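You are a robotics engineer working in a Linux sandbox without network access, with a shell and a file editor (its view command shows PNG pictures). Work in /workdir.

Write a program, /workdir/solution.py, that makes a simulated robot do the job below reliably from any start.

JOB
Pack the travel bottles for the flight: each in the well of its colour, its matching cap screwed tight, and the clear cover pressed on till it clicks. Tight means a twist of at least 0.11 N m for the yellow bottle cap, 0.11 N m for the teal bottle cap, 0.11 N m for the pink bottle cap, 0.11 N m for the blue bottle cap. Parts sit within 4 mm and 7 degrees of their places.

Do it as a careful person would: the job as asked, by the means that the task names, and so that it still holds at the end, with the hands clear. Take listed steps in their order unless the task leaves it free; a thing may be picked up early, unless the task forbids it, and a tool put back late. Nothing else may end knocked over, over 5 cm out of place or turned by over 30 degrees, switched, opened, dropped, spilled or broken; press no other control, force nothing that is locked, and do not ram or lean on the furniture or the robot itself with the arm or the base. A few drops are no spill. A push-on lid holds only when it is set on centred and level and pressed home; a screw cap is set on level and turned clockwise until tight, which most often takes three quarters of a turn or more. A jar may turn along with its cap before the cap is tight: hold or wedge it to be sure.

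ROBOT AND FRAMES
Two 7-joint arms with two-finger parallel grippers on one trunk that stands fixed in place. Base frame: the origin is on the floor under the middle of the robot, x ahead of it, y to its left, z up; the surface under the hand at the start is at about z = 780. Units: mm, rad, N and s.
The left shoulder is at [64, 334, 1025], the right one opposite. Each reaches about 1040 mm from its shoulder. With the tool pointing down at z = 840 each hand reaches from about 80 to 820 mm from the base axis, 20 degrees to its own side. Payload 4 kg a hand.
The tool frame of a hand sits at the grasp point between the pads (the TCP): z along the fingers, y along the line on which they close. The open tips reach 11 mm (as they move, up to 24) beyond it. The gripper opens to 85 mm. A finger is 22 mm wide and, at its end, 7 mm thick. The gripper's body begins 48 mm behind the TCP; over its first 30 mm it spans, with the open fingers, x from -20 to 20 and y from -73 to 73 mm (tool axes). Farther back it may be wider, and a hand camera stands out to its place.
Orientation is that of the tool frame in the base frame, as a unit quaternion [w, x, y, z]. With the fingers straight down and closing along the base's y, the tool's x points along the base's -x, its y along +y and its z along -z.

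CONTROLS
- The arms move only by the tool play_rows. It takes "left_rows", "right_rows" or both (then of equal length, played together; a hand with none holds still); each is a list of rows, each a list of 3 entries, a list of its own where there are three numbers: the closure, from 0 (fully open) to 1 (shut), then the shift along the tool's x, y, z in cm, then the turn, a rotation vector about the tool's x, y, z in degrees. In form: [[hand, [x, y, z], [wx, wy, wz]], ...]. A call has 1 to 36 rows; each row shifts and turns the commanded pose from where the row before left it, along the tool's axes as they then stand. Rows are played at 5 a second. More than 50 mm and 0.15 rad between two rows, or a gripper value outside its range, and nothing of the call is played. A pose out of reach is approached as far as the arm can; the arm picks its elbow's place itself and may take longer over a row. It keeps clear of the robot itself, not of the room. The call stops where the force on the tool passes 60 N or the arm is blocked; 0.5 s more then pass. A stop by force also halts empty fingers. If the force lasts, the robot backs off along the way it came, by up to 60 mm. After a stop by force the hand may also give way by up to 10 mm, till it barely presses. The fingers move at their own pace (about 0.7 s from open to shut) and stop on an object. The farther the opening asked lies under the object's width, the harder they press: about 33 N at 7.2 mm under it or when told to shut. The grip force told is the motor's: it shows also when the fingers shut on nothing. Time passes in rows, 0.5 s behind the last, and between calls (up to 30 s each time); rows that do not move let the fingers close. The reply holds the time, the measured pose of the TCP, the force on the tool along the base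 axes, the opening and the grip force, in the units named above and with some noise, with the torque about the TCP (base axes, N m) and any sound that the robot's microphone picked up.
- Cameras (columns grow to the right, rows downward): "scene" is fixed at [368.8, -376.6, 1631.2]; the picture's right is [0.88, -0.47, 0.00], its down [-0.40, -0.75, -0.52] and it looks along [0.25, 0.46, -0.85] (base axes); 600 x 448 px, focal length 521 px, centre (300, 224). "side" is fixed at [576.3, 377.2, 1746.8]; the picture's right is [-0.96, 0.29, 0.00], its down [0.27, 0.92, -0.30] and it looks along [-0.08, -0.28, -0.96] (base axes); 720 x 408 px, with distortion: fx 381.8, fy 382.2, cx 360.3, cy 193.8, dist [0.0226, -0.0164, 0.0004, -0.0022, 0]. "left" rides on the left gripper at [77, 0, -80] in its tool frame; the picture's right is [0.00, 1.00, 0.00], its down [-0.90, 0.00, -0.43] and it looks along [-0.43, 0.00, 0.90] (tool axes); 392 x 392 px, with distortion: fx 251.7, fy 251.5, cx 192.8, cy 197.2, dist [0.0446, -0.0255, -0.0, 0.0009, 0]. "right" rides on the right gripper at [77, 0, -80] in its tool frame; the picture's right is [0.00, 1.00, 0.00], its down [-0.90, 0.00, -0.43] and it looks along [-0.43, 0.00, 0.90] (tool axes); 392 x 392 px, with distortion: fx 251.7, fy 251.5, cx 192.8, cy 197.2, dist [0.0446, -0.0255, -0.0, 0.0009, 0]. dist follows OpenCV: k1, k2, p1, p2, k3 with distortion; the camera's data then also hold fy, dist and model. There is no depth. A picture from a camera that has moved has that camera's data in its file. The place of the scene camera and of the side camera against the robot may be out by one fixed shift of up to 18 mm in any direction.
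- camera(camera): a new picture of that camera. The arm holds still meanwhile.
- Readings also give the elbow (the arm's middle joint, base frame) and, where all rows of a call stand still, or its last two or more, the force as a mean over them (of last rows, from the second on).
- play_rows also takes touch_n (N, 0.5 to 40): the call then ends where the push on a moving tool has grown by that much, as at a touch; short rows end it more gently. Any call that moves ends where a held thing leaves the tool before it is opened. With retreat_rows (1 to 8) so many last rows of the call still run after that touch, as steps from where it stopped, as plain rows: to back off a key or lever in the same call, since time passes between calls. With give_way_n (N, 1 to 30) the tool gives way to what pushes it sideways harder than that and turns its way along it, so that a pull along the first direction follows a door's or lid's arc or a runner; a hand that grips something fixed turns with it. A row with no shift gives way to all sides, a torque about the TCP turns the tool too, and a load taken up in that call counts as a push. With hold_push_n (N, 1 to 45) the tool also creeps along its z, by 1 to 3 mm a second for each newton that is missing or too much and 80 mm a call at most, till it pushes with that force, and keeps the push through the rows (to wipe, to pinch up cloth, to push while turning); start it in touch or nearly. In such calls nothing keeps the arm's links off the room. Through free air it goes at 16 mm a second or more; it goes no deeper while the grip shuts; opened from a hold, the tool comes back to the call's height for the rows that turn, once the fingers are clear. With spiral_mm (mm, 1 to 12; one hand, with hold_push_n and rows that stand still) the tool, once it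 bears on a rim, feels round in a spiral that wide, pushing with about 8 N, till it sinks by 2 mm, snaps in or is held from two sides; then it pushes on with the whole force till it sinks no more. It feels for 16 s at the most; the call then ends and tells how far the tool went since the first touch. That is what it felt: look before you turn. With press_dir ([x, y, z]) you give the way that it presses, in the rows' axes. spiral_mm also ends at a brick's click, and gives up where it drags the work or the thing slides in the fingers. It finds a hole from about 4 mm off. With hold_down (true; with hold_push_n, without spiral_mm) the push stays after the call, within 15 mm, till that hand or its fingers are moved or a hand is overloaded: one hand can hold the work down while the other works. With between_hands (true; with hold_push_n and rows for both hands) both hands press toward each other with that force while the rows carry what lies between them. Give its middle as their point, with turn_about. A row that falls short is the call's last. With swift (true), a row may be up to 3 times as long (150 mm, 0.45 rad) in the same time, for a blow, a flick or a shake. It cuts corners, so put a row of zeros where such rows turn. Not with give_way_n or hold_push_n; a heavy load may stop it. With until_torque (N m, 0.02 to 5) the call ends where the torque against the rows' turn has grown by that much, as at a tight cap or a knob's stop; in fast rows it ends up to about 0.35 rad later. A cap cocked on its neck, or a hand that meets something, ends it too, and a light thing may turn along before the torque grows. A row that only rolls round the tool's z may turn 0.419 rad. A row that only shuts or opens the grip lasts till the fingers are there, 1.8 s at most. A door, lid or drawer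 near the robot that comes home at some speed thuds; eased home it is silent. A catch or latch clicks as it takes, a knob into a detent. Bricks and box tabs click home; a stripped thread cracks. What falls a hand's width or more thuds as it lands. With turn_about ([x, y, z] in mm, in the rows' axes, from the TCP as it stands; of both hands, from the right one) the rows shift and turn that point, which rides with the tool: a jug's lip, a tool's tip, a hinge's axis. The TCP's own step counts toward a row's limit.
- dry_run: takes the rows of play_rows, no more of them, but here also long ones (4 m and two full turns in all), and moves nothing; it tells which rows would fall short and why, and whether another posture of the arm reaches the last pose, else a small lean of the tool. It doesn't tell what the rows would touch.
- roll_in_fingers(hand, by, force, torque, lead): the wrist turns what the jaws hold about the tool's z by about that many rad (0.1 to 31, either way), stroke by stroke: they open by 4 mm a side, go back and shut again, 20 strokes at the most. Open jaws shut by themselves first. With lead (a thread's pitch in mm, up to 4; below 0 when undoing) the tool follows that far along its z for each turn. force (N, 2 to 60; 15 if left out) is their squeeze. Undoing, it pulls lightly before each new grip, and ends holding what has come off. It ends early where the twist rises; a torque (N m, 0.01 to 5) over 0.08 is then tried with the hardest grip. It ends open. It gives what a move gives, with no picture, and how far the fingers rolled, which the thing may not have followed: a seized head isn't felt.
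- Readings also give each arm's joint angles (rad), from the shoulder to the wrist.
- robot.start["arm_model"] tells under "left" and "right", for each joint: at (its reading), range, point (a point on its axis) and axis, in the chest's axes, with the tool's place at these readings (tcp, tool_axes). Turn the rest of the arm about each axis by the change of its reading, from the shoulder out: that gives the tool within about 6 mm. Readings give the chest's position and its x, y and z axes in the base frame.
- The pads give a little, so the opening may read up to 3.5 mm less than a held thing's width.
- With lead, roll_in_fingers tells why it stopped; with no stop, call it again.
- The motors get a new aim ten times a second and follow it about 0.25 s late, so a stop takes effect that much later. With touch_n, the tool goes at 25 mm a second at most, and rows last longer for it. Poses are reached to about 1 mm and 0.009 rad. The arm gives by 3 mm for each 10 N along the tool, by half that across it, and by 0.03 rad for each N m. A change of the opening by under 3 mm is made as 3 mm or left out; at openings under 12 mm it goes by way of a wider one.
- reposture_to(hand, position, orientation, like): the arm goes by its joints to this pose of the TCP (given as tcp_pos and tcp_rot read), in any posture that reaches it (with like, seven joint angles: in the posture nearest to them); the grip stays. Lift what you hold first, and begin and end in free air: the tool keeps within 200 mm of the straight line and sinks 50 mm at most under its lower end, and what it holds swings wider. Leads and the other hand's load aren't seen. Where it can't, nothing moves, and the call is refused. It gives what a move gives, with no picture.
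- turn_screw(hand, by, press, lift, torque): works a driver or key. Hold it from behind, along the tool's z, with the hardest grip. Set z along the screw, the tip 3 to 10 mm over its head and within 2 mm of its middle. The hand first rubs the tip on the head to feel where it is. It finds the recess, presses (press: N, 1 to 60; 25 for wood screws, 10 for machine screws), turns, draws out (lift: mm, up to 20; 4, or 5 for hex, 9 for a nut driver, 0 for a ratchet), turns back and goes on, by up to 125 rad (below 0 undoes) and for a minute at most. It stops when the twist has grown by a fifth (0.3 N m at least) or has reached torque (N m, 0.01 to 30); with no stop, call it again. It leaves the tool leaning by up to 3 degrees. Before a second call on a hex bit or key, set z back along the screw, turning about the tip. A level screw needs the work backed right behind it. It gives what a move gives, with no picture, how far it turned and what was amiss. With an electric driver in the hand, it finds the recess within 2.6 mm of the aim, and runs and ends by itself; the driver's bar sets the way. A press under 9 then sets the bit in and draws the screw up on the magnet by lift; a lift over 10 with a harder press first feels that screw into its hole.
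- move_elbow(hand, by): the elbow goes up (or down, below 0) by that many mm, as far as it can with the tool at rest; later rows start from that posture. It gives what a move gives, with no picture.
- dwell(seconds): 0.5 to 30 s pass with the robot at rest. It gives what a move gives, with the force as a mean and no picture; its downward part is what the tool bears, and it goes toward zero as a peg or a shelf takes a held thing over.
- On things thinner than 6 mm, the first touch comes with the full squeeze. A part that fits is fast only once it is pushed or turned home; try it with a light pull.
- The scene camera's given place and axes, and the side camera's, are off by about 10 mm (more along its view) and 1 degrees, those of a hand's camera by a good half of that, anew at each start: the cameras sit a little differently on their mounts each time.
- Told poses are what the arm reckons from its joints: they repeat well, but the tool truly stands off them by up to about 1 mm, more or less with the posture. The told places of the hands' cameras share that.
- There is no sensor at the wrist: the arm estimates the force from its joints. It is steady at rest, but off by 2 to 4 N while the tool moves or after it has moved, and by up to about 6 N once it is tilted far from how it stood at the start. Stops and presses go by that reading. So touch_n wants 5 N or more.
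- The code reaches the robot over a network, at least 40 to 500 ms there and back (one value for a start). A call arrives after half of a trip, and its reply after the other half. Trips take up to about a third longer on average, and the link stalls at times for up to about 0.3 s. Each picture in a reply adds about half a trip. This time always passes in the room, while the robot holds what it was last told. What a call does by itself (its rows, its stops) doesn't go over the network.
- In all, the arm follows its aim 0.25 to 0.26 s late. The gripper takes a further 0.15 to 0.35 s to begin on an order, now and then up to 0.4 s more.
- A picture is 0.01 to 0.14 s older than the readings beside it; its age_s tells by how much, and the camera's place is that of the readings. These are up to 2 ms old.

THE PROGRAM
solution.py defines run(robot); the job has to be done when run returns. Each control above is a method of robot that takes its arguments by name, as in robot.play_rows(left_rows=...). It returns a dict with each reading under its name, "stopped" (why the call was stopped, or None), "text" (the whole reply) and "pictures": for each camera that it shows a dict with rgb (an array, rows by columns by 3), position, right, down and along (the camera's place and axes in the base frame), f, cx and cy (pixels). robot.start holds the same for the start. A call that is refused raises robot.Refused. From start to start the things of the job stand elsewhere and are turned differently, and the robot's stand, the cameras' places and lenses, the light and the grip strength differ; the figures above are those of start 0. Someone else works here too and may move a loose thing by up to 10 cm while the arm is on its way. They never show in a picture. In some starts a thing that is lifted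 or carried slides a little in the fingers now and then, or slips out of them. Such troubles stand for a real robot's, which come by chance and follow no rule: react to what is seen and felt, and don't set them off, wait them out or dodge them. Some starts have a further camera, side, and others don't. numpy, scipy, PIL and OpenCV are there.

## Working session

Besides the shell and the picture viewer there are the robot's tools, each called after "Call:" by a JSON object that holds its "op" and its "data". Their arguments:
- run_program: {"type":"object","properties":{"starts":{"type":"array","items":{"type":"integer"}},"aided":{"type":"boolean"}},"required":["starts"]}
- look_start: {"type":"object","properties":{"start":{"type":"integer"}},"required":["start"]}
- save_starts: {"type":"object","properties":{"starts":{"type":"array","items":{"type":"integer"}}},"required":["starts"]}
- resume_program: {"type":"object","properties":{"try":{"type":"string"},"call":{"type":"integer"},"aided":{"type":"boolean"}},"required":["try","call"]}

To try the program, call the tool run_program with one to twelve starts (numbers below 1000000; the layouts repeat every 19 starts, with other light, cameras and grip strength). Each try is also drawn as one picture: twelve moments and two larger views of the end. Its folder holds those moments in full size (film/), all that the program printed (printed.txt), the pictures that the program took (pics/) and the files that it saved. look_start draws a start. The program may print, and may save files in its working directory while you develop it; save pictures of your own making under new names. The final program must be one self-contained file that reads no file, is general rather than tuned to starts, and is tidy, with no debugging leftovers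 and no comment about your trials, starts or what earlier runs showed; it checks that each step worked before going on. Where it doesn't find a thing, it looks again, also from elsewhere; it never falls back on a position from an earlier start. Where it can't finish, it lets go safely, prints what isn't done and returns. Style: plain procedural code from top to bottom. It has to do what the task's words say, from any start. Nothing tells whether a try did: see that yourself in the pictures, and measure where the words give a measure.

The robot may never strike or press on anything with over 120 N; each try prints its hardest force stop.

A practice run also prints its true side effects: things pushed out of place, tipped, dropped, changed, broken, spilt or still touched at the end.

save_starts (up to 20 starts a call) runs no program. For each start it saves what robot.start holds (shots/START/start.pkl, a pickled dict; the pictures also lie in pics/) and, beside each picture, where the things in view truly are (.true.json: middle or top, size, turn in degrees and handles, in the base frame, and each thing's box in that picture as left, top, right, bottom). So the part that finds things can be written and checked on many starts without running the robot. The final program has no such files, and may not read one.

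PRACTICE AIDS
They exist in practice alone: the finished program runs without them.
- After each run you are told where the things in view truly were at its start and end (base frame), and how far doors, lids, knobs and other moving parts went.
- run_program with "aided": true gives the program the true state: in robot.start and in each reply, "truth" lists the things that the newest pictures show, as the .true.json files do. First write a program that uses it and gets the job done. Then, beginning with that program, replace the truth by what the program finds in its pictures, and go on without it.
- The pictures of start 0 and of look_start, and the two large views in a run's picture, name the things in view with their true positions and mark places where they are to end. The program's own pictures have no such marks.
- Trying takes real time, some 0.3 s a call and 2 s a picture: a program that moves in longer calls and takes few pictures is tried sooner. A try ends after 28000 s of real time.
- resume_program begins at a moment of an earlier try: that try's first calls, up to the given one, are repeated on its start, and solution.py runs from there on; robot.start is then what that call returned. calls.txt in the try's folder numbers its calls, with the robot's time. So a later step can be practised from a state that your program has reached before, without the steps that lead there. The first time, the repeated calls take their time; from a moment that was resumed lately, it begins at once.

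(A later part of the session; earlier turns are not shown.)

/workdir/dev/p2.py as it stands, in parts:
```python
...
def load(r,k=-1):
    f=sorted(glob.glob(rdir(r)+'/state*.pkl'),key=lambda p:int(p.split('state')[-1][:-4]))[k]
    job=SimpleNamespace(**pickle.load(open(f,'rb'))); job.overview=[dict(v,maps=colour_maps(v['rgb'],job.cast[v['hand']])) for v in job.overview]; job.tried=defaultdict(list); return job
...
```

View /workdir/runs/040_start1000/film.png

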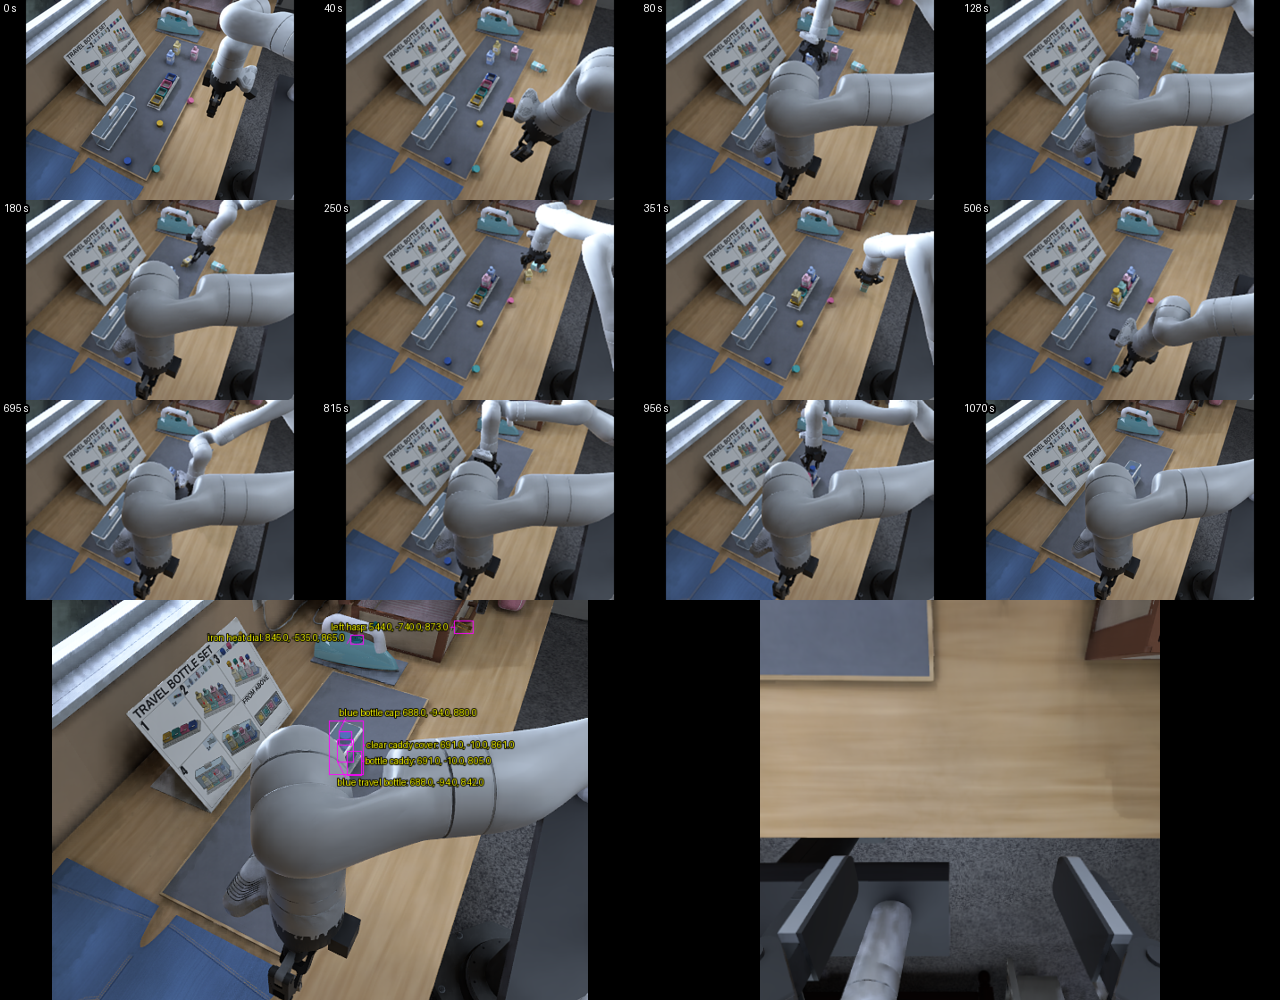

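Call:
{"op": "run_program", "data": {"starts": [1012,1013,1014,1015,1016,1017,1018,2001,3004,4007,5010,6013]}}

```text
start 1012: the program ran to its end; ended at 1150 s after 548 calls; force stops 0; side effects: none; picture: runs/041_start1012/film.png
truly, at the start (base frame, mm): bottle caddy middle [645.0, -160.0, 805.0], turned -90.0 degrees; yellow travel bottle middle [436.0, -454.0, 798.0], turned 9.0 degrees; teal travel bottle middle [439.0, -385.0, 798.0], turned -161.0 degrees; pink travel bottle middle [595.0, -460.0, 834.0], turned -90.0 degrees; blue travel bottle middle [705.0, -370.0, 834.0], turned -90.0 degrees; yellow bottle cap middle [498.0, -112.0, 795.0], turned -169.0 degrees; teal bottle cap middle [501.0, 211.0, 796.0], turned -90.0 degrees; pink bottle cap middle [498.0, 97.0, 795.0], turned 62.0 degrees; blue bottle cap middle [565.0, 100.0, 799.0], turned -90.0 degrees; clear caddy cover middle [745.0, 120.0, 852.0], turned -90.0 degrees
truly, at the end (base frame, mm): bottle caddy middle [647.0, -157.0, 805.0], turned -91.0 degrees; yellow travel bottle middle [648.0, -73.0, 842.0], turned 175.0 degrees; teal travel bottle middle [647.0, -129.0, 842.0], turned -5.0 degrees; pink travel bottle middle [646.0, -185.0, 842.0], turned -5.0 degrees; blue travel bottle middle [646.0, -241.0, 842.0], turned -95.0 degrees; yellow bottle cap middle [648.0, -73.0, 880.0], turned 159.0 degrees; teal bottle cap middle [647.0, -129.0, 880.0], turned -174.0 degrees; pink bottle cap middle [646.0, -185.0, 880.0], turned 23.0 degrees; blue bottle cap middle [646.0, -241.0, 880.0], turned -139.0 degrees; clear caddy cover middle [647.0, -157.0, 861.0], turned -91.0 degrees; iron heat dial middle [795.0, -685.0, 865.0], turned to 0.0 degrees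 (shut 0.0, open 270.0); denim shorts middle [800.0, 491.0, 783.0], its own corners (two of the hem, then the upper outer ends) [[510.0, 301.0, 782.0], [1090.0, 301.0, 782.0], [988.0, 669.0, 783.0], [613.0, 669.0, 786.0]], the middle of its top edge [800.0, 669.0, 782.0], 100% lying open
truly, parts that move: iron heat dial turns from 0 (shut) to 270 (open) degrees: 0 at the start, 0 to 0 on the way, 0 at the end

start 1013: the program ran to its end; ended at 915 s after 446 calls; force stops 0; side effects: none; picture: runs/041_start1013/film.png
truly, at the start (base frame, mm): bottle caddy middle [695.0, -160.0, 805.0], turned -90.0 degrees; yellow travel bottle middle [755.0, -460.0, 834.0], turned -90.0 degrees; teal travel bottle middle [645.0, -370.0, 834.0], turned -90.0 degrees; pink travel bottle middle [645.0, -460.0, 834.0], turned -90.0 degrees; blue travel bottle middle [755.0, -370.0, 834.0], turned -90.0 degrees; yellow bottle cap middle [548.0, 62.0, 795.0], turned -130.0 degrees; teal bottle cap middle [673.0, 253.0, 799.0], turned -4.0 degrees; pink bottle cap middle [685.0, 100.0, 799.0], turned -90.0 degrees; blue bottle cap middle [615.0, 100.0, 799.0], turned -90.0 degrees; clear caddy cover middle [795.0, 120.0, 852.0], turned -90.0 degrees
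truly, at the end (base frame, mm): bottle caddy middle [696.0, -159.0, 805.0], turned -91.0 degrees; yellow travel bottle middle [698.0, -75.0, 842.0], turned -5.0 degrees; teal travel bottle middle [696.0, -131.0, 842.0], turned -95.0 degrees; pink travel bottle middle [695.0, -187.0, 842.0], turned -5.0 degrees; blue travel bottle middle [694.0, -242.0, 842.0], turned -95.0 degrees; yellow bottle cap middle [698.0, -75.0, 880.0], turned 176.0 degrees; teal bottle cap middle [696.0, -131.0, 880.0], turned -6.0 degrees; pink bottle cap middle [695.0, -187.0, 880.0], turned -123.0 degrees; blue bottle cap middle [694.0, -242.0, 880.0], turned -137.0 degrees; clear caddy cover middle [696.0, -159.0, 861.0], turned -91.0 degrees
truly, parts that move: iron heat dial turns from 0 (shut) to 270 (open) degrees: 0 at the start, 0 to 0 on the way, 0 at the end; left hasp turns from 0 (shut) to 100 (open) degrees: 100 at the start, 100 to 100 on the way, 100 at the end

start 1014: the program ran to its end; ended at 1099 s after 548 calls; force stops 0; side effects: none; picture: runs/041_start1014/film.png
truly, at the start (base frame, mm): bottle caddy middle [645.0, -110.0, 805.0], turned -90.0 degrees; yellow travel bottle middle [705.0, -410.0, 834.0], turned -90.0 degrees; teal travel bottle middle [595.0, -320.0, 834.0], turned -90.0 degrees; pink travel bottle middle [595.0, -410.0, 834.0], turned -90.0 degrees; blue travel bottle middle [439.0, -384.0, 798.0], turned -158.0 degrees; yellow bottle cap middle [500.0, -65.0, 795.0], turned 99.0 degrees; teal bottle cap middle [498.0, 121.0, 795.0], turned -143.0 degrees; pink bottle cap middle [497.0, 250.0, 795.0], turned -90.0 degrees; blue bottle cap middle [609.0, 302.0, 799.0], turned 2.0 degrees; clear caddy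 cover middle [745.0, 170.0, 852.0], turned -90.0 degrees; grey felt board middle [675.0, -110.0, 784.0], turned -90.0 degrees
truly, at the end (base frame, mm): bottle caddy middle [643.0, -108.0, 805.0], turned -91.0 degrees; yellow travel bottle middle [645.0, -24.0, 842.0], turned -6.0 degrees; teal travel bottle middle [643.0, -80.0, 842.0], turned -96.0 degrees; pink travel bottle middle [642.0, -136.0, 842.0], turned -5.0 degrees; blue travel bottle middle [641.0, -192.0, 842.0], turned -96.0 degrees; yellow bottle cap middle [645.0, -24.0, 880.0], turned 129.0 degrees; teal bottle cap middle [643.0, -80.0, 880.0], turned 170.0 degrees; pink bottle cap middle [642.0, -136.0, 880.0], turned -160.0 degrees; blue bottle cap middle [641.0, -192.0, 880.0], turned -6.0 degrees; clear caddy cover middle [643.0, -108.0, 861.0], turned -92.0 degrees; iron heat dial middle [795.0, -635.0, 865.0], turned to 0.0 degrees (shut 0.0, open 270.0); iron middle [780.0, -635.0, 862.0], turned 0.0 degrees; denim shorts middle [800.0, 541.0, 783.0], its own corners (two of the hem, then the upper outer ends) [[510.0, 351.0, 782.0], [1090.0, 351.0, 782.0], [988.0, 719.0, 783.0], [613.0, 719.0, 786.0]], the middle of its top edge [800.0, 719.0, 782.0], 100% lying open
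truly, parts that move: iron heat dial turns from 0 (shut) to 270 (open) degrees: 0 at the start, 0 to 0 on the way, 0 at the end

start 1015: the program ran to its end; ended at 1138 s after 526 calls; force stops 0; side effects: none; picture: runs/041_start1015/film.png
truly, at the start (base frame, mm): bottle caddy middle [645.0, -110.0, 805.0], turned -90.0 degrees; yellow travel bottle middle [705.0, -410.0, 834.0], turned -90.0 degrees; teal travel bottle middle [595.0, -320.0, 834.0], turned -90.0 degrees; pink travel bottle middle [595.0, -410.0, 834.0], turned -90.0 degrees; blue travel bottle middle [705.0, -320.0, 834.0], turned -90.0 degrees; yellow bottle cap middle [575.0, 80.0, 799.0], turned -90.0 degrees; teal bottle cap middle [575.0, 220.0, 799.0], turned -90.0 degrees; pink bottle cap middle [495.0, -134.0, 794.0], turned 8.0 degrees; blue bottle cap middle [525.0, 304.0, 799.0], turned 22.0 degrees; clear caddy cover middle [745.0, 170.0, 852.0], turned -90.0 degrees; grey felt board middle [675.0, -110.0, 784.0], turned -90.0 degrees
truly, at the end (base frame, mm): bottle caddy middle [642.0, -108.0, 805.0], turned -91.0 degrees; yellow travel bottle middle [643.0, -24.0, 842.0], turned -5.0 degrees; teal travel bottle middle [642.0, -80.0, 842.0], turned -95.0 degrees; pink travel bottle middle [641.0, -136.0, 842.0], turned -5.0 degrees; blue travel bottle middle [640.0, -192.0, 842.0], turned -95.0 degrees; yellow bottle cap middle [643.0, -24.0, 880.0], turned -163.0 degrees; teal bottle cap middle [642.0, -80.0, 880.0], turned -77.0 degrees; pink bottle cap middle [641.0, -136.0, 880.0], turned -30.0 degrees; blue bottle cap middle [640.0, -192.0, 880.0], turned 31.0 degrees; clear caddy cover middle [642.0, -108.0, 861.0], turned -91.0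 degrees; iron heat dial middle [795.0, -635.0, 865.0], turned to 0.0 degrees (shut 0.0, open 270.0); left hasp middle [494.0, -840.0, 873.0], turned to 100.0 degrees (shut 0.0, open 100.0); iron middle [780.0, -635.0, 862.0], turned 0.0 degrees; denim shorts middle [800.0, 541.0, 783.0], its own corners (two of the hem, then the upper outer ends) [[510.0, 351.0, 782.0], [1090.0, 351.0, 782.0], [988.0, 719.0, 783.0], [613.0, 719.0, 786.0]], the middle of its top edge [800.0, 719.0, 782.0], 100% lying open
truly, parts that move: iron heat dial turns from 0 (shut) to 270 (open) degrees: 0 at the start, 0 to 0 on the way, 0 at the end; left hasp turns from 0 (shut) to 100 (open) degrees: 100 at the start, 100 to 100 on the way, 100 at the end

start 1016: the program ran to its end; ended at 1082 s after 437 calls; force stops 0; side effects: none; picture: runs/041_start1016/film.png
truly, at the start (base frame, mm): bottle caddy middle [695.0, -60.0, 805.0], turned -90.0 degrees; yellow travel bottle middle [755.0, -360.0, 834.0], turned -90.0 degrees; teal travel bottle middle [645.0, -270.0, 834.0], turned -90.0 degrees; pink travel bottle middle [645.0, -360.0, 834.0], turned -90.0 degrees; blue travel bottle middle [755.0, -270.0, 834.0], turned -90.0 degrees; yellow bottle cap middle [550.0, 199.0, 795.0], turned 150.0 degrees; teal bottle cap middle [625.0, 270.0, 799.0], turned -90.0 degrees; pink bottle cap middle [567.0, 345.0, 799.0], turned -59.0 degrees; blue bottle cap middle [615.0, 200.0, 799.0], turned -90.0 degrees; clear caddy cover middle [795.0, 220.0, 852.0], turned -90.0 degrees; left hasp middle [544.0, -790.0, 873.0], turned to 100.0 degrees (shut 0.0, open 100.0); grey felt board middle [725.0, -60.0, 784.0], turned -90.0 degrees
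truly, at the end (base frame, mm): bottle caddy middle [700.0, -59.0, 805.0], turned -90.0 degrees; yellow travel bottle middle [700.0, 25.0, 842.0], turned -4.0 degrees; teal travel bottle middle [700.0, -32.0, 842.0], turned -94.0 degrees; pink travel bottle middle [700.0, -87.0, 842.0], turned -5.0 degrees; blue travel bottle middle [699.0, -143.0, 842.0], turned -95.0 degrees; yellow bottle cap middle [700.0, 25.0, 880.0], turned 169.0 degrees; teal bottle cap middle [700.0, -32.0, 880.0], turned -50.0 degrees; pink bottle cap middle [700.0, -87.0, 880.0], turned -15.0 degrees; blue bottle cap middle [699.0, -143.0, 880.0], turned -142.0 degrees; clear caddy cover middle [700.0, -59.0, 861.0], turned -91.0 degrees; left hasp middle [544.0, -790.0, 873.0], turned to 100.0 degrees (shut 0.0, open 100.0); iron heat dial middle [845.0, -585.0, 865.0], turned to 0.0 degrees (shut 0.0, open 270.0)
truly, parts that move: left hasp turns from 0 (shut) to 100 (open) degrees: 100 at the start, 100 to 100 on the way, 100 at the end; iron heat dial turns from 0 (shut) to 270 (open) degrees: 0 at the start, 0 to 0 on the way, 0 at the end

start 1017: the program ran to its end; ended at 940 s after 459 calls; force stops 0; side effects: none; picture: runs/041_start1017/film.png
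truly, at the start (base frame, mm): bottle caddy middle [698.0, -153.0, 805.0], turned -90.0 degrees; yellow travel bottle middle [756.0, -453.0, 834.0], turned -90.0 degrees; teal travel bottle middle [646.0, -362.0, 834.0], turned -90.0 degrees; pink travel bottle middle [646.0, -452.0, 834.0], turned -90.0 degrees; blue travel bottle middle [756.0, -363.0, 834.0], turned -90.0 degrees; yellow bottle cap middle [672.0, 246.0, 799.0], turned 178.0 degrees; teal bottle cap middle [549.0, 75.0, 794.0], turned 103.0 degrees; pink bottle cap middle [551.0, -11.0, 795.0], turned 39.0 degrees; blue bottle cap middle [617.0, 267.0, 799.0], turned -75.0 degrees; clear caddy cover middle [799.0, 127.0, 852.0], turned -90.0 degrees
truly, at the end (base frame, mm): bottle caddy middle [696.0, -152.0, 805.0], turned -91.0 degrees; yellow travel bottle middle [698.0, -68.0, 842.0], turned -6.0 degrees; teal travel bottle middle [697.0, -124.0, 842.0], turned -96.0 degrees; pink travel bottle middle [695.0, -180.0, 842.0], turned -6.0 degrees; blue travel bottle middle [694.0, -236.0, 842.0], turned -95.0 degrees; yellow bottle cap middle [698.0, -68.0, 880.0], turned -159.0 degrees; teal bottle cap middle [697.0, -124.0, 880.0], turned 50.0 degrees; pink bottle cap middle [695.0, -180.0, 880.0], turned -7.0 degrees; blue bottle cap middle [694.0, -236.0, 880.0], turned -130.0 degrees; clear caddy cover middle [696.0, -152.0, 861.0], turned -92.0 degrees
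truly, parts that move: iron heat dial turns from 0 (shut) to 270 (open) degrees: 0 at the start, 0 to 0 on the way, 0 at the end

start 1018: the program ran to its end; ended at 900 s after 450 calls; force stops 0; side effects: none; picture: runs/041_start1018/film.png
truly, at the start (base frame, mm): bottle caddy middle [645.0, -10.0, 805.0], turned -90.0 degrees; yellow travel bottle middle [705.0, -310.0, 834.0], turned -90.0 degrees; teal travel bottle middle [595.0, -220.0, 834.0], turned -90.0 degrees; pink travel bottle middle [595.0, -310.0, 834.0], turned -90.0 degrees; blue travel bottle middle [705.0, -220.0, 834.0], turned -90.0 degrees; yellow bottle cap middle [575.0, 180.0, 799.0], turned -90.0 degrees; teal bottle cap middle [500.0, 202.0, 795.0], turned 82.0 degrees; pink bottle cap middle [495.0, 377.0, 794.0], turned 104.0 degrees; blue bottle cap middle [568.0, 414.0, 799.0], turned 154.0 degrees; clear caddy cover middle [745.0, 270.0, 852.0], turned -90.0 degrees; grey felt board middle [675.0, -10.0, 784.0], turned -90.0 degrees
truly, at the end (base frame, mm): bottle caddy middle [646.0, -10.0, 805.0], turned -90.0 degrees; yellow travel bottle middle [646.0, 75.0, 842.0], turned -95.0 degrees; teal travel bottle middle [646.0, 18.0, 842.0], turned -95.0 degrees; pink travel bottle middle [645.0, -37.0, 842.0], turned -5.0 degrees; blue travel bottle middle [645.0, -93.0, 842.0], turned -95.0 degrees; yellow bottle cap middle [646.0, 75.0, 880.0], turned -77.0 degrees; teal bottle cap middle [646.0, 18.0, 880.0], turned 106.0 degrees; pink bottle cap middle [645.0, -38.0, 880.0], turned 9.0 degrees; blue bottle cap middle [645.0, -93.0, 880.0], turned 88.0 degrees; clear caddy cover middle [646.0, -10.0, 861.0], turned -90.0 degrees;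 iron heat dial middle [795.0, -535.0, 865.0], turned to 0.0 degrees (shut 0.0, open 270.0); iron middle [780.0, -535.0, 862.0], turned 0.0 degrees; silicone iron rest middle [780.0, -535.0, 783.0], turned 0.0 degrees
truly, parts that move: iron heat dial turns from 0 (shut) to 270 (open) degrees: 0 at the start, 0 to 0 on the way, 0 at the end

start 2001: the program ran to its end; ended at 1008 s after 444 calls; force stops 0; side effects: none; picture: runs/041_start2001/film.png
truly, at the start (base frame, mm): bottle caddy middle [695.0, -160.0, 805.0], turned -90.0 degrees; yellow travel bottle middle [755.0, -460.0, 834.0], turned -90.0 degrees; teal travel bottle middle [645.0, -370.0, 834.0], turned -90.0 degrees; pink travel bottle middle [645.0, -460.0, 834.0], turned -90.0 degrees; blue travel bottle middle [755.0, -370.0, 834.0], turned -90.0 degrees; yellow bottle cap middle [548.0, 62.0, 795.0], turned -130.0 degrees; teal bottle cap middle [673.0, 253.0, 799.0], turned -4.0 degrees; pink bottle cap middle [685.0, 100.0, 799.0], turned -90.0 degrees; blue bottle cap middle [615.0, 100.0, 799.0], turned -90.0 degrees; clear caddy cover middle [795.0, 120.0, 852.0], turned -90.0 degrees
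truly, at the end (base frame, mm): bottle caddy middle [695.0, -159.0, 805.0], turned -91.0 degrees; yellow travel bottle middle [697.0, -75.0, 842.0], turned -5.0 degrees; teal travel bottle middle [696.0, -131.0, 842.0], turned -95.0 degrees; pink travel bottle middle [695.0, -187.0, 842.0], turned -5.0 degrees; blue travel bottle middle [694.0, -243.0, 842.0], turned -95.0 degrees; yellow bottle cap middle [697.0, -75.0, 880.0], turned 163.0 degrees; teal bottle cap middle [696.0, -131.0, 880.0], turned -71.0 degrees; pink bottle cap middle [695.0, -187.0, 880.0], turned -125.0 degrees; blue bottle cap middle [694.0, -243.0, 880.0], turned -128.0 degrees; clear caddy cover middle [695.0, -159.0, 861.0], turned -91.0 degrees
truly, parts that move: iron heat dial turns from 0 (shut) to 270 (open) degrees: 0 at the start, 0 to 0 on the way, 0 at the end; left hasp turns from 0 (shut) to 100 (open) degrees: 100 at the start, 100 to 100 on the way, 100 at the end

start 3004: the program ran to its end; ended at 876 s after 429 calls; force stops 0; side effects: none; picture: runs/041_start3004/film.png
truly, at the start (base frame, mm): bottle caddy middle [595.0, -10.0, 805.0], turned -90.0 degrees; yellow travel bottle middle [655.0, -310.0, 834.0], turned -90.0 degrees; teal travel bottle middle [545.0, -220.0, 834.0], turned -90.0 degrees; pink travel bottle middle [545.0, -310.0, 834.0], turned -90.0 degrees; blue travel bottle middle [655.0, -220.0, 834.0], turned -90.0 degrees; yellow bottle cap middle [504.0, 392.0, 799.0], turned 157.0 degrees; teal bottle cap middle [447.0, 378.0, 795.0], turned 137.0 degrees; pink bottle cap middle [561.0, 395.0, 799.0], turned 55.0 degrees; blue bottle cap middle [446.0, 106.0, 794.0], turned 177.0 degrees; clear caddy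 cover middle [695.0, 270.0, 852.0], turned -90.0 degrees; grey felt board middle [625.0, -10.0, 784.0], turned -90.0 degrees
truly, at the end (base frame, mm): bottle caddy middle [597.0, -10.0, 805.0], turned -91.0 degrees; yellow travel bottle middle [598.0, 74.0, 842.0], turned -5.0 degrees; teal travel bottle middle [597.0, 18.0, 842.0], turned -95.0 degrees; pink travel bottle middle [596.0, -38.0, 842.0], turned -5.0 degrees; blue travel bottle middle [596.0, -94.0, 842.0], turned -95.0 degrees; yellow bottle cap middle [598.0, 74.0, 880.0], turned 137.0 degrees; teal bottle cap middle [597.0, 18.0, 880.0], turned 134.0 degrees; pink bottle cap middle [596.0, -38.0, 880.0], turned 23.0 degrees; blue bottle cap middle [596.0, -94.0, 880.0], turned 113.0 degrees; clear caddy cover middle [597.0, -10.0, 861.0], turned -91.0 degrees; left hasp middle [444.0, -740.0, 873.0], turned to 100.0 degrees (shut 0.0, open 100.0); iron heat dial middle [745.0, -535.0, 865.0], turned to 0.0 degrees (shut 0.0, open 270.0); iron middle [730.0, -535.0, 862.0], turned 0.0 degrees; silicone iron rest middle [730.0, -535.0, 783.0], turned 0.0 degrees; denim shorts middle [750.0, 641.0, 783.0], its own corners (two of the hem, then the upper outer ends) [[460.0, 451.0, 782.0], [1040.0, 451.0, 782.0], [938.0, 819.0, 783.0], [563.0, 819.0, 786.0]], the middle of its top edge [750.0, 819.0, 782.0], 100% lying open
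truly, parts that move: left hasp turns from 0 (shut) to 100 (open) degrees: 100 at the start, 100 to 100 on the way, 100 at the end; iron heat dial turns from 0 (shut) to 270 (open) degrees: 0 at the start, 0 to 0 on the way, 0 at the end

start 4007: the program ran to its end; ended at 1288 s after 586 calls; force stops 0; side effects: none; picture: runs/041_start4007/film.png
truly, at the start (base frame, mm): bottle caddy middle [668.0, -101.0, 805.0], turned -91.0 degrees; yellow travel bottle middle [723.0, -402.0, 834.0], turned -91.0 degrees; teal travel bottle middle [614.0, -310.0, 834.0], turned -91.0 degrees; pink travel bottle middle [613.0, -400.0, 834.0], turned -91.0 degrees; blue travel bottle middle [724.0, -312.0, 834.0], turned -91.0 degrees; yellow bottle cap middle [601.0, 90.0, 799.0], turned -91.0 degrees; teal bottle cap middle [571.0, 320.0, 799.0], turned -11.0 degrees; pink bottle cap middle [663.0, 159.0, 799.0], turned -91.0 degrees; blue bottle cap middle [647.0, 323.0, 799.0], turned 158.0 degrees; clear caddy cover middle [773.0, 178.0, 852.0], turned -91.0 degrees; left hasp middle [544.0, -840.0, 873.0], turned to 100.0 degrees (shut 0.0, open 100.0)
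truly, at the end (base frame, mm): bottle caddy middle [670.0, -101.0, 805.0], turned -92.0 degrees; yellow travel bottle middle [674.0, -17.0, 842.0], turned -6.0 degrees; teal travel bottle middle [671.0, -73.0, 842.0], turned -6.0 degrees; pink travel bottle middle [669.0, -129.0, 842.0], turned -6.0 degrees; blue travel bottle middle [667.0, -185.0, 842.0], turned -96.0 degrees; yellow bottle cap middle [674.0, -17.0, 880.0], turned -141.0 degrees; teal bottle cap middle [671.0, -73.0, 880.0], turned -129.0 degrees; pink bottle cap middle [669.0, -129.0, 880.0], turned -139.0 degrees; blue bottle cap middle [667.0, -185.0, 880.0], turned 142.0 degrees; clear caddy cover middle [670.0, -101.0, 861.0], turned -92.0 degrees; left hasp middle [544.0, -840.0, 873.0], turned to 100.0 degrees (shut 0.0, open 100.0)
truly, parts that move: left hasp turns from 0 (shut) to 100 (open) degrees: 100 at the start, 100 to 100 on the way, 100 at the end; iron heat dial turns from 0 (shut) to 270 (open) degrees: 0 at the start, 0 to 0 on the way, 0 at the end

start 5010: the program ran to its end; ended at 946 s after 464 calls; force stops 0; side effects: none; picture: runs/041_start5010/film.png
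truly, at the start (base frame, mm): bottle caddy middle [599.0, -53.0, 805.0], turned -90.0 degrees; yellow travel bottle middle [659.0, -353.0, 834.0], turned -90.0 degrees; teal travel bottle middle [393.0, -37.0, 798.0], turned 4.0 degrees; pink travel bottle middle [391.0, -325.0, 798.0], turned 3.0 degrees; blue travel bottle middle [659.0, -263.0, 834.0], turned -90.0 degrees; yellow bottle cap middle [481.0, 356.0, 799.0], turned -162.0 degrees; teal bottle cap middle [529.0, 277.0, 799.0], turned -90.0 degrees; pink bottle cap middle [589.0, 207.0, 799.0], turned -90.0 degrees; blue bottle cap middle [519.0, 207.0, 799.0], turned -90.0 degrees; clear caddy cover middle [699.0, 227.0, 852.0], turned -90.0 degrees; grey felt board middle [629.0, -53.0, 784.0], turned -90.0 degrees
truly, at the end (base frame, mm): bottle caddy middle [596.0, -54.0, 805.0], turned -91.0 degrees; yellow travel bottle middle [598.0, 30.0, 842.0], turned -6.0 degrees; teal travel bottle middle [596.0, -26.0, 842.0], turned -96.0 degrees; pink travel bottle middle [595.0, -82.0, 842.0], turned 175.0 degrees; blue travel bottle middle [594.0, -138.0, 842.0], turned -96.0 degrees; yellow bottle cap middle [598.0, 30.0, 880.0], turned -168.0 degrees; teal bottle cap middle [596.0, -26.0, 880.0], turned -93.0 degrees; pink bottle cap middle [595.0, -82.0, 880.0], turned -48.0 degrees; blue bottle cap middle [594.0, -138.0, 880.0], turned -123.0 degrees; clear caddy cover middle [596.0, -54.0, 861.0], turned -91.0 degrees; iron heat dial middle [745.0, -585.0, 865.0], turned to 0.0 degrees (shut 0.0, open 270.0); iron middle [730.0, -585.0, 862.0], turned 0.0 degrees; silicone iron rest middle [730.0, -585.0, 783.0], turned 0.0 degrees; denim shorts middle [750.0, 591.0, 783.0], its own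 corners (two of the hem, then the upper outer ends) [[460.0, 401.0, 782.0], [1040.0, 401.0, 782.0], [938.0, 769.0, 783.0], [563.0, 769.0, 786.0]], the middle of its top edge [750.0, 769.0, 782.0], 100% lying open
truly, parts that move: iron heat dial turns from 0 (shut) to 270 (open) degrees: 0 at the start, 0 to 0 on the way, 0 at the end

start 6013: the program ran to its end; ended at 1000 s after 447 calls; force stops 0; side effects: none; picture: runs/041_start6013/film.png
truly, at the start (base frame, mm): bottle caddy middle [695.0, -60.0, 805.0], turned -90.0 degrees; yellow travel bottle middle [755.0, -360.0, 834.0], turned -90.0 degrees; teal travel bottle middle [645.0, -270.0, 834.0], turned -90.0 degrees; pink travel bottle middle [645.0, -360.0, 834.0], turned -90.0 degrees; blue travel bottle middle [755.0, -270.0, 834.0], turned -90.0 degrees; yellow bottle cap middle [550.0, 199.0, 795.0], turned 150.0 degrees; teal bottle cap middle [625.0, 270.0, 799.0], turned -90.0 degrees; pink bottle cap middle [567.0, 345.0, 799.0], turned -59.0 degrees; blue bottle cap middle [615.0, 200.0, 799.0], turned -90.0 degrees; clear caddy cover middle [795.0, 220.0, 852.0], turned -90.0 degrees; left hasp middle [544.0, -790.0, 873.0], turned to 100.0 degrees (shut 0.0, open 100.0)
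truly, at the end (base frame, mm): bottle caddy middle [694.0, -59.0, 805.0], turned -92.0 degrees; yellow travel bottle middle [697.0, 25.0, 842.0], turned -6.0 degrees; teal travel bottle middle [695.0, -31.0, 842.0], turned -96.0 degrees; pink travel bottle middle [693.0, -87.0, 842.0], turned -6.0 degrees; blue travel bottle middle [691.0, -143.0, 842.0], turned -96.0 degrees; yellow bottle cap middle [697.0, 25.0, 880.0], turned -141.0 degrees; teal bottle cap middle [695.0, -31.0, 880.0], turned -55.0 degrees; pink bottle cap middle [693.0, -87.0, 880.0], turned -20.0 degrees; blue bottle cap middle [691.0, -143.0, 880.0], turned -142.0 degrees; clear caddy cover middle [694.0, -59.0, 861.0], turned -92.0 degrees; left hasp middle [544.0, -790.0, 873.0], turned to 100.0 degrees (shut 0.0, open 100.0); iron heat dial middle [845.0, -585.0, 865.0], turned to 0.0 degrees (shut 0.0, open 270.0)
truly, parts that move: left hasp turns from 0 (shut) to 100 (open) degrees: 100 at the start, 100 to 100 on the way, 100 at the end; iron heat dial turns from 0 (shut) to 270 (open) degrees: 0 at the start, 0 to 0 on the way, 0 at the end
```

```bash
cd /workdir; ls runs/040_start1000/pics | head -8; ls runs/040_start1000/pics | wc -l; cat runs/040_start1000/pics/$(ls runs/040_start1000/pics | grep json | sed -n 30p); echo; head -20 runs/040_start1000/calls.txt; for d in runs/041_*; do echo "$d: printed=[$(head -3 $d/printed.txt)] pics $(ls $d/pics/*.png | wc -l) cams $(grep -c camera $d/calls.txt)"; done
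```

```text
000_left.json
000_left.png
000_right.json
000_right.png
000_scene.json
000_scene.png
000_side.json
000_side.png
180
{"position": [693.4, -308.5, 1013.4], "right": [-0.0019, -1.0, 0.0042], "down": [-0.9623, 0.003, 0.272], "along": [-0.272, -0.0037, -0.9623], "f": 251.7, "cx": 192.8, "cy": 197.2, "fy": 251.5, "dist": [0.0446, -0.0255, -0.0, 0.0009, 0], "model": "radial", "age_s": 0.126}
1 1.3 s play_rows
2 8.5 s reposture_to
3 9.3 s play_rows
4 17.9 s reposture_to
5 18.0 s dry_run
6 21.4 s play_rows
7 21.4 s camera
8 21.6 s dry_run
9 23.7 s play_rows
10 23.8 s camera
11 24.0 s dry_run
12 26.5 s play_rows
13 26.6 s camera
14 26.7 s dry_run
15 28.9 s play_rows
16 28.9 s camera
17 29.2 s dry_run
18 31.6 s play_rows
19 31.7 s dry_run
20 35.0 s play_rows
runs/041_start1012: printed=[] pics 85 cams 81
runs/041_start1013: printed=[] pics 70 cams 66
runs/041_start1014: printed=[] pics 90 cams 86
runs/041_start1015: printed=[] pics 85 cams 81
runs/041_start1016: printed=[] pics 66 cams 62
runs/041_start1017: printed=[] pics 72 cams 68
runs/041_start1018: printed=[] pics 72 cams 68
runs/041_start2001: printed=[] pics 67 cams 63
runs/041_start3004: printed=[] pics 69 cams 65
runs/041_start4007: printed=[] pics 91 cams 87
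runs/041_start5010: printed=[] pics 72 cams 68
runs/041_start6013: printed=[] pics 70 cams 66
```

```bash
cd /workdir && cat > dev/rec.py <<'E'
import glob, json, sys, os, numpy as np, cv2
rows=[]
for d in sorted(glob.glob('runs/04[01]_*')):
    fs=[f for f in sorted(glob.glob(d+'/pics/*.json')) if not os.path.basename(f).startswith('000') and 'true' not in f]
    cams=[json.load(open(f)) for f in fs]
    calls=[l.split() for l in open(d+'/calls.txt') if 'camera' in l]
    P=np.array([c['position'] for c in cams]); A=np.array([c['along'] for c in cams])
    # first calibration view of the second hand looks at caddy + 40 in x from 310 mm
    ref=P[14]-(40,0,0)
    hits=[i for i in range(20,len(fs)) if A[i,2]<-.985 and abs(P[i,2]-1064)<12 and np.hypot(*(P[i]-ref)[:2])<16]
    print(d,len(fs),[(i,calls[i][0],calls[i][1]) for i in hits])
    for i in hits:
        ims=[]
        for k in range(i-2,i+4):
            im=cv2.resize(cv2.imread(fs[min(k,len(fs)-1)][:-4]+'png'),(230,230),interpolation=cv2.INTER_AREA)
            cv2.putText(im,f'{d[-4:]} c{calls[min(k,len(fs)-1)][0]}',(3,14),0,.5,(0,255,255) if k!=i else (0,0,255),1)
            ims.append(im)
        rows.append(np.hstack(ims))
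for n in range(0,len(rows),6):
    cv2.imwrite(f'dev/rec{n//6}.png',np.vstack(rows[n:n+6]))
print(len(rows))
E
python dev/rec.py
```

```text
runs/040_start1000 86 [(30, '124', '185.2'), (59, '317', '522.4'), (82, '541', '1029.2')]
runs/040_start1001 72 [(22, '84', '155.1')]
runs/040_start1002 63 [(48, '276', '630.7')]
runs/040_start1003 74 [(59, '374', '795.4'), (70, '465', '1012.5')]
runs/040_start1004 59 []
runs/040_start1005 59 []
runs/040_start1006 68 []
runs/040_start1007 70 [(26, '105', '166.1'), (30, '126', '189.4'), (45, '203', '297.1')]
runs/040_start1008 75 [(30, '124', '229.3'), (52, '274', '535.3')]
runs/040_start1009 69 [(38, '159', '268.8')]
runs/040_start1010 72 [(44, '199', '345.7')]
runs/040_start1011 64 [(60, '396', '884.5')]
runs/041_start1012 81 [(58, '312', '563.4')]
runs/041_start1013 66 [(46, '240', '417.8')]
runs/041_start1014 86 [(38, '166', '281.0'), (46, '203', '332.4'), (55, '250', '394.9')]
runs/041_start1015 81 [(38, '166', '298.3'), (44, '198', '356.4'), (71, '440', '930.3')]
runs/041_start1016 62 []
runs/041_start1017 68 [(38, '166', '254.8')]
runs/041_start1018 68 [(34, '143', '225.0')]
runs/041_start2001 63 [(38, '161', '271.4')]
runs/041_start3004 65 []
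runs/041_start4007 87 [(22, '86', '172.0'), (25, '102', '198.3'), (29, '127', '238.8'), (56, '305', '598.8'), (83, '564', '1245.2')]
runs/041_start5010 68 []
runs/041_start6013 66 [(56, '361', '787.0')]
32
```

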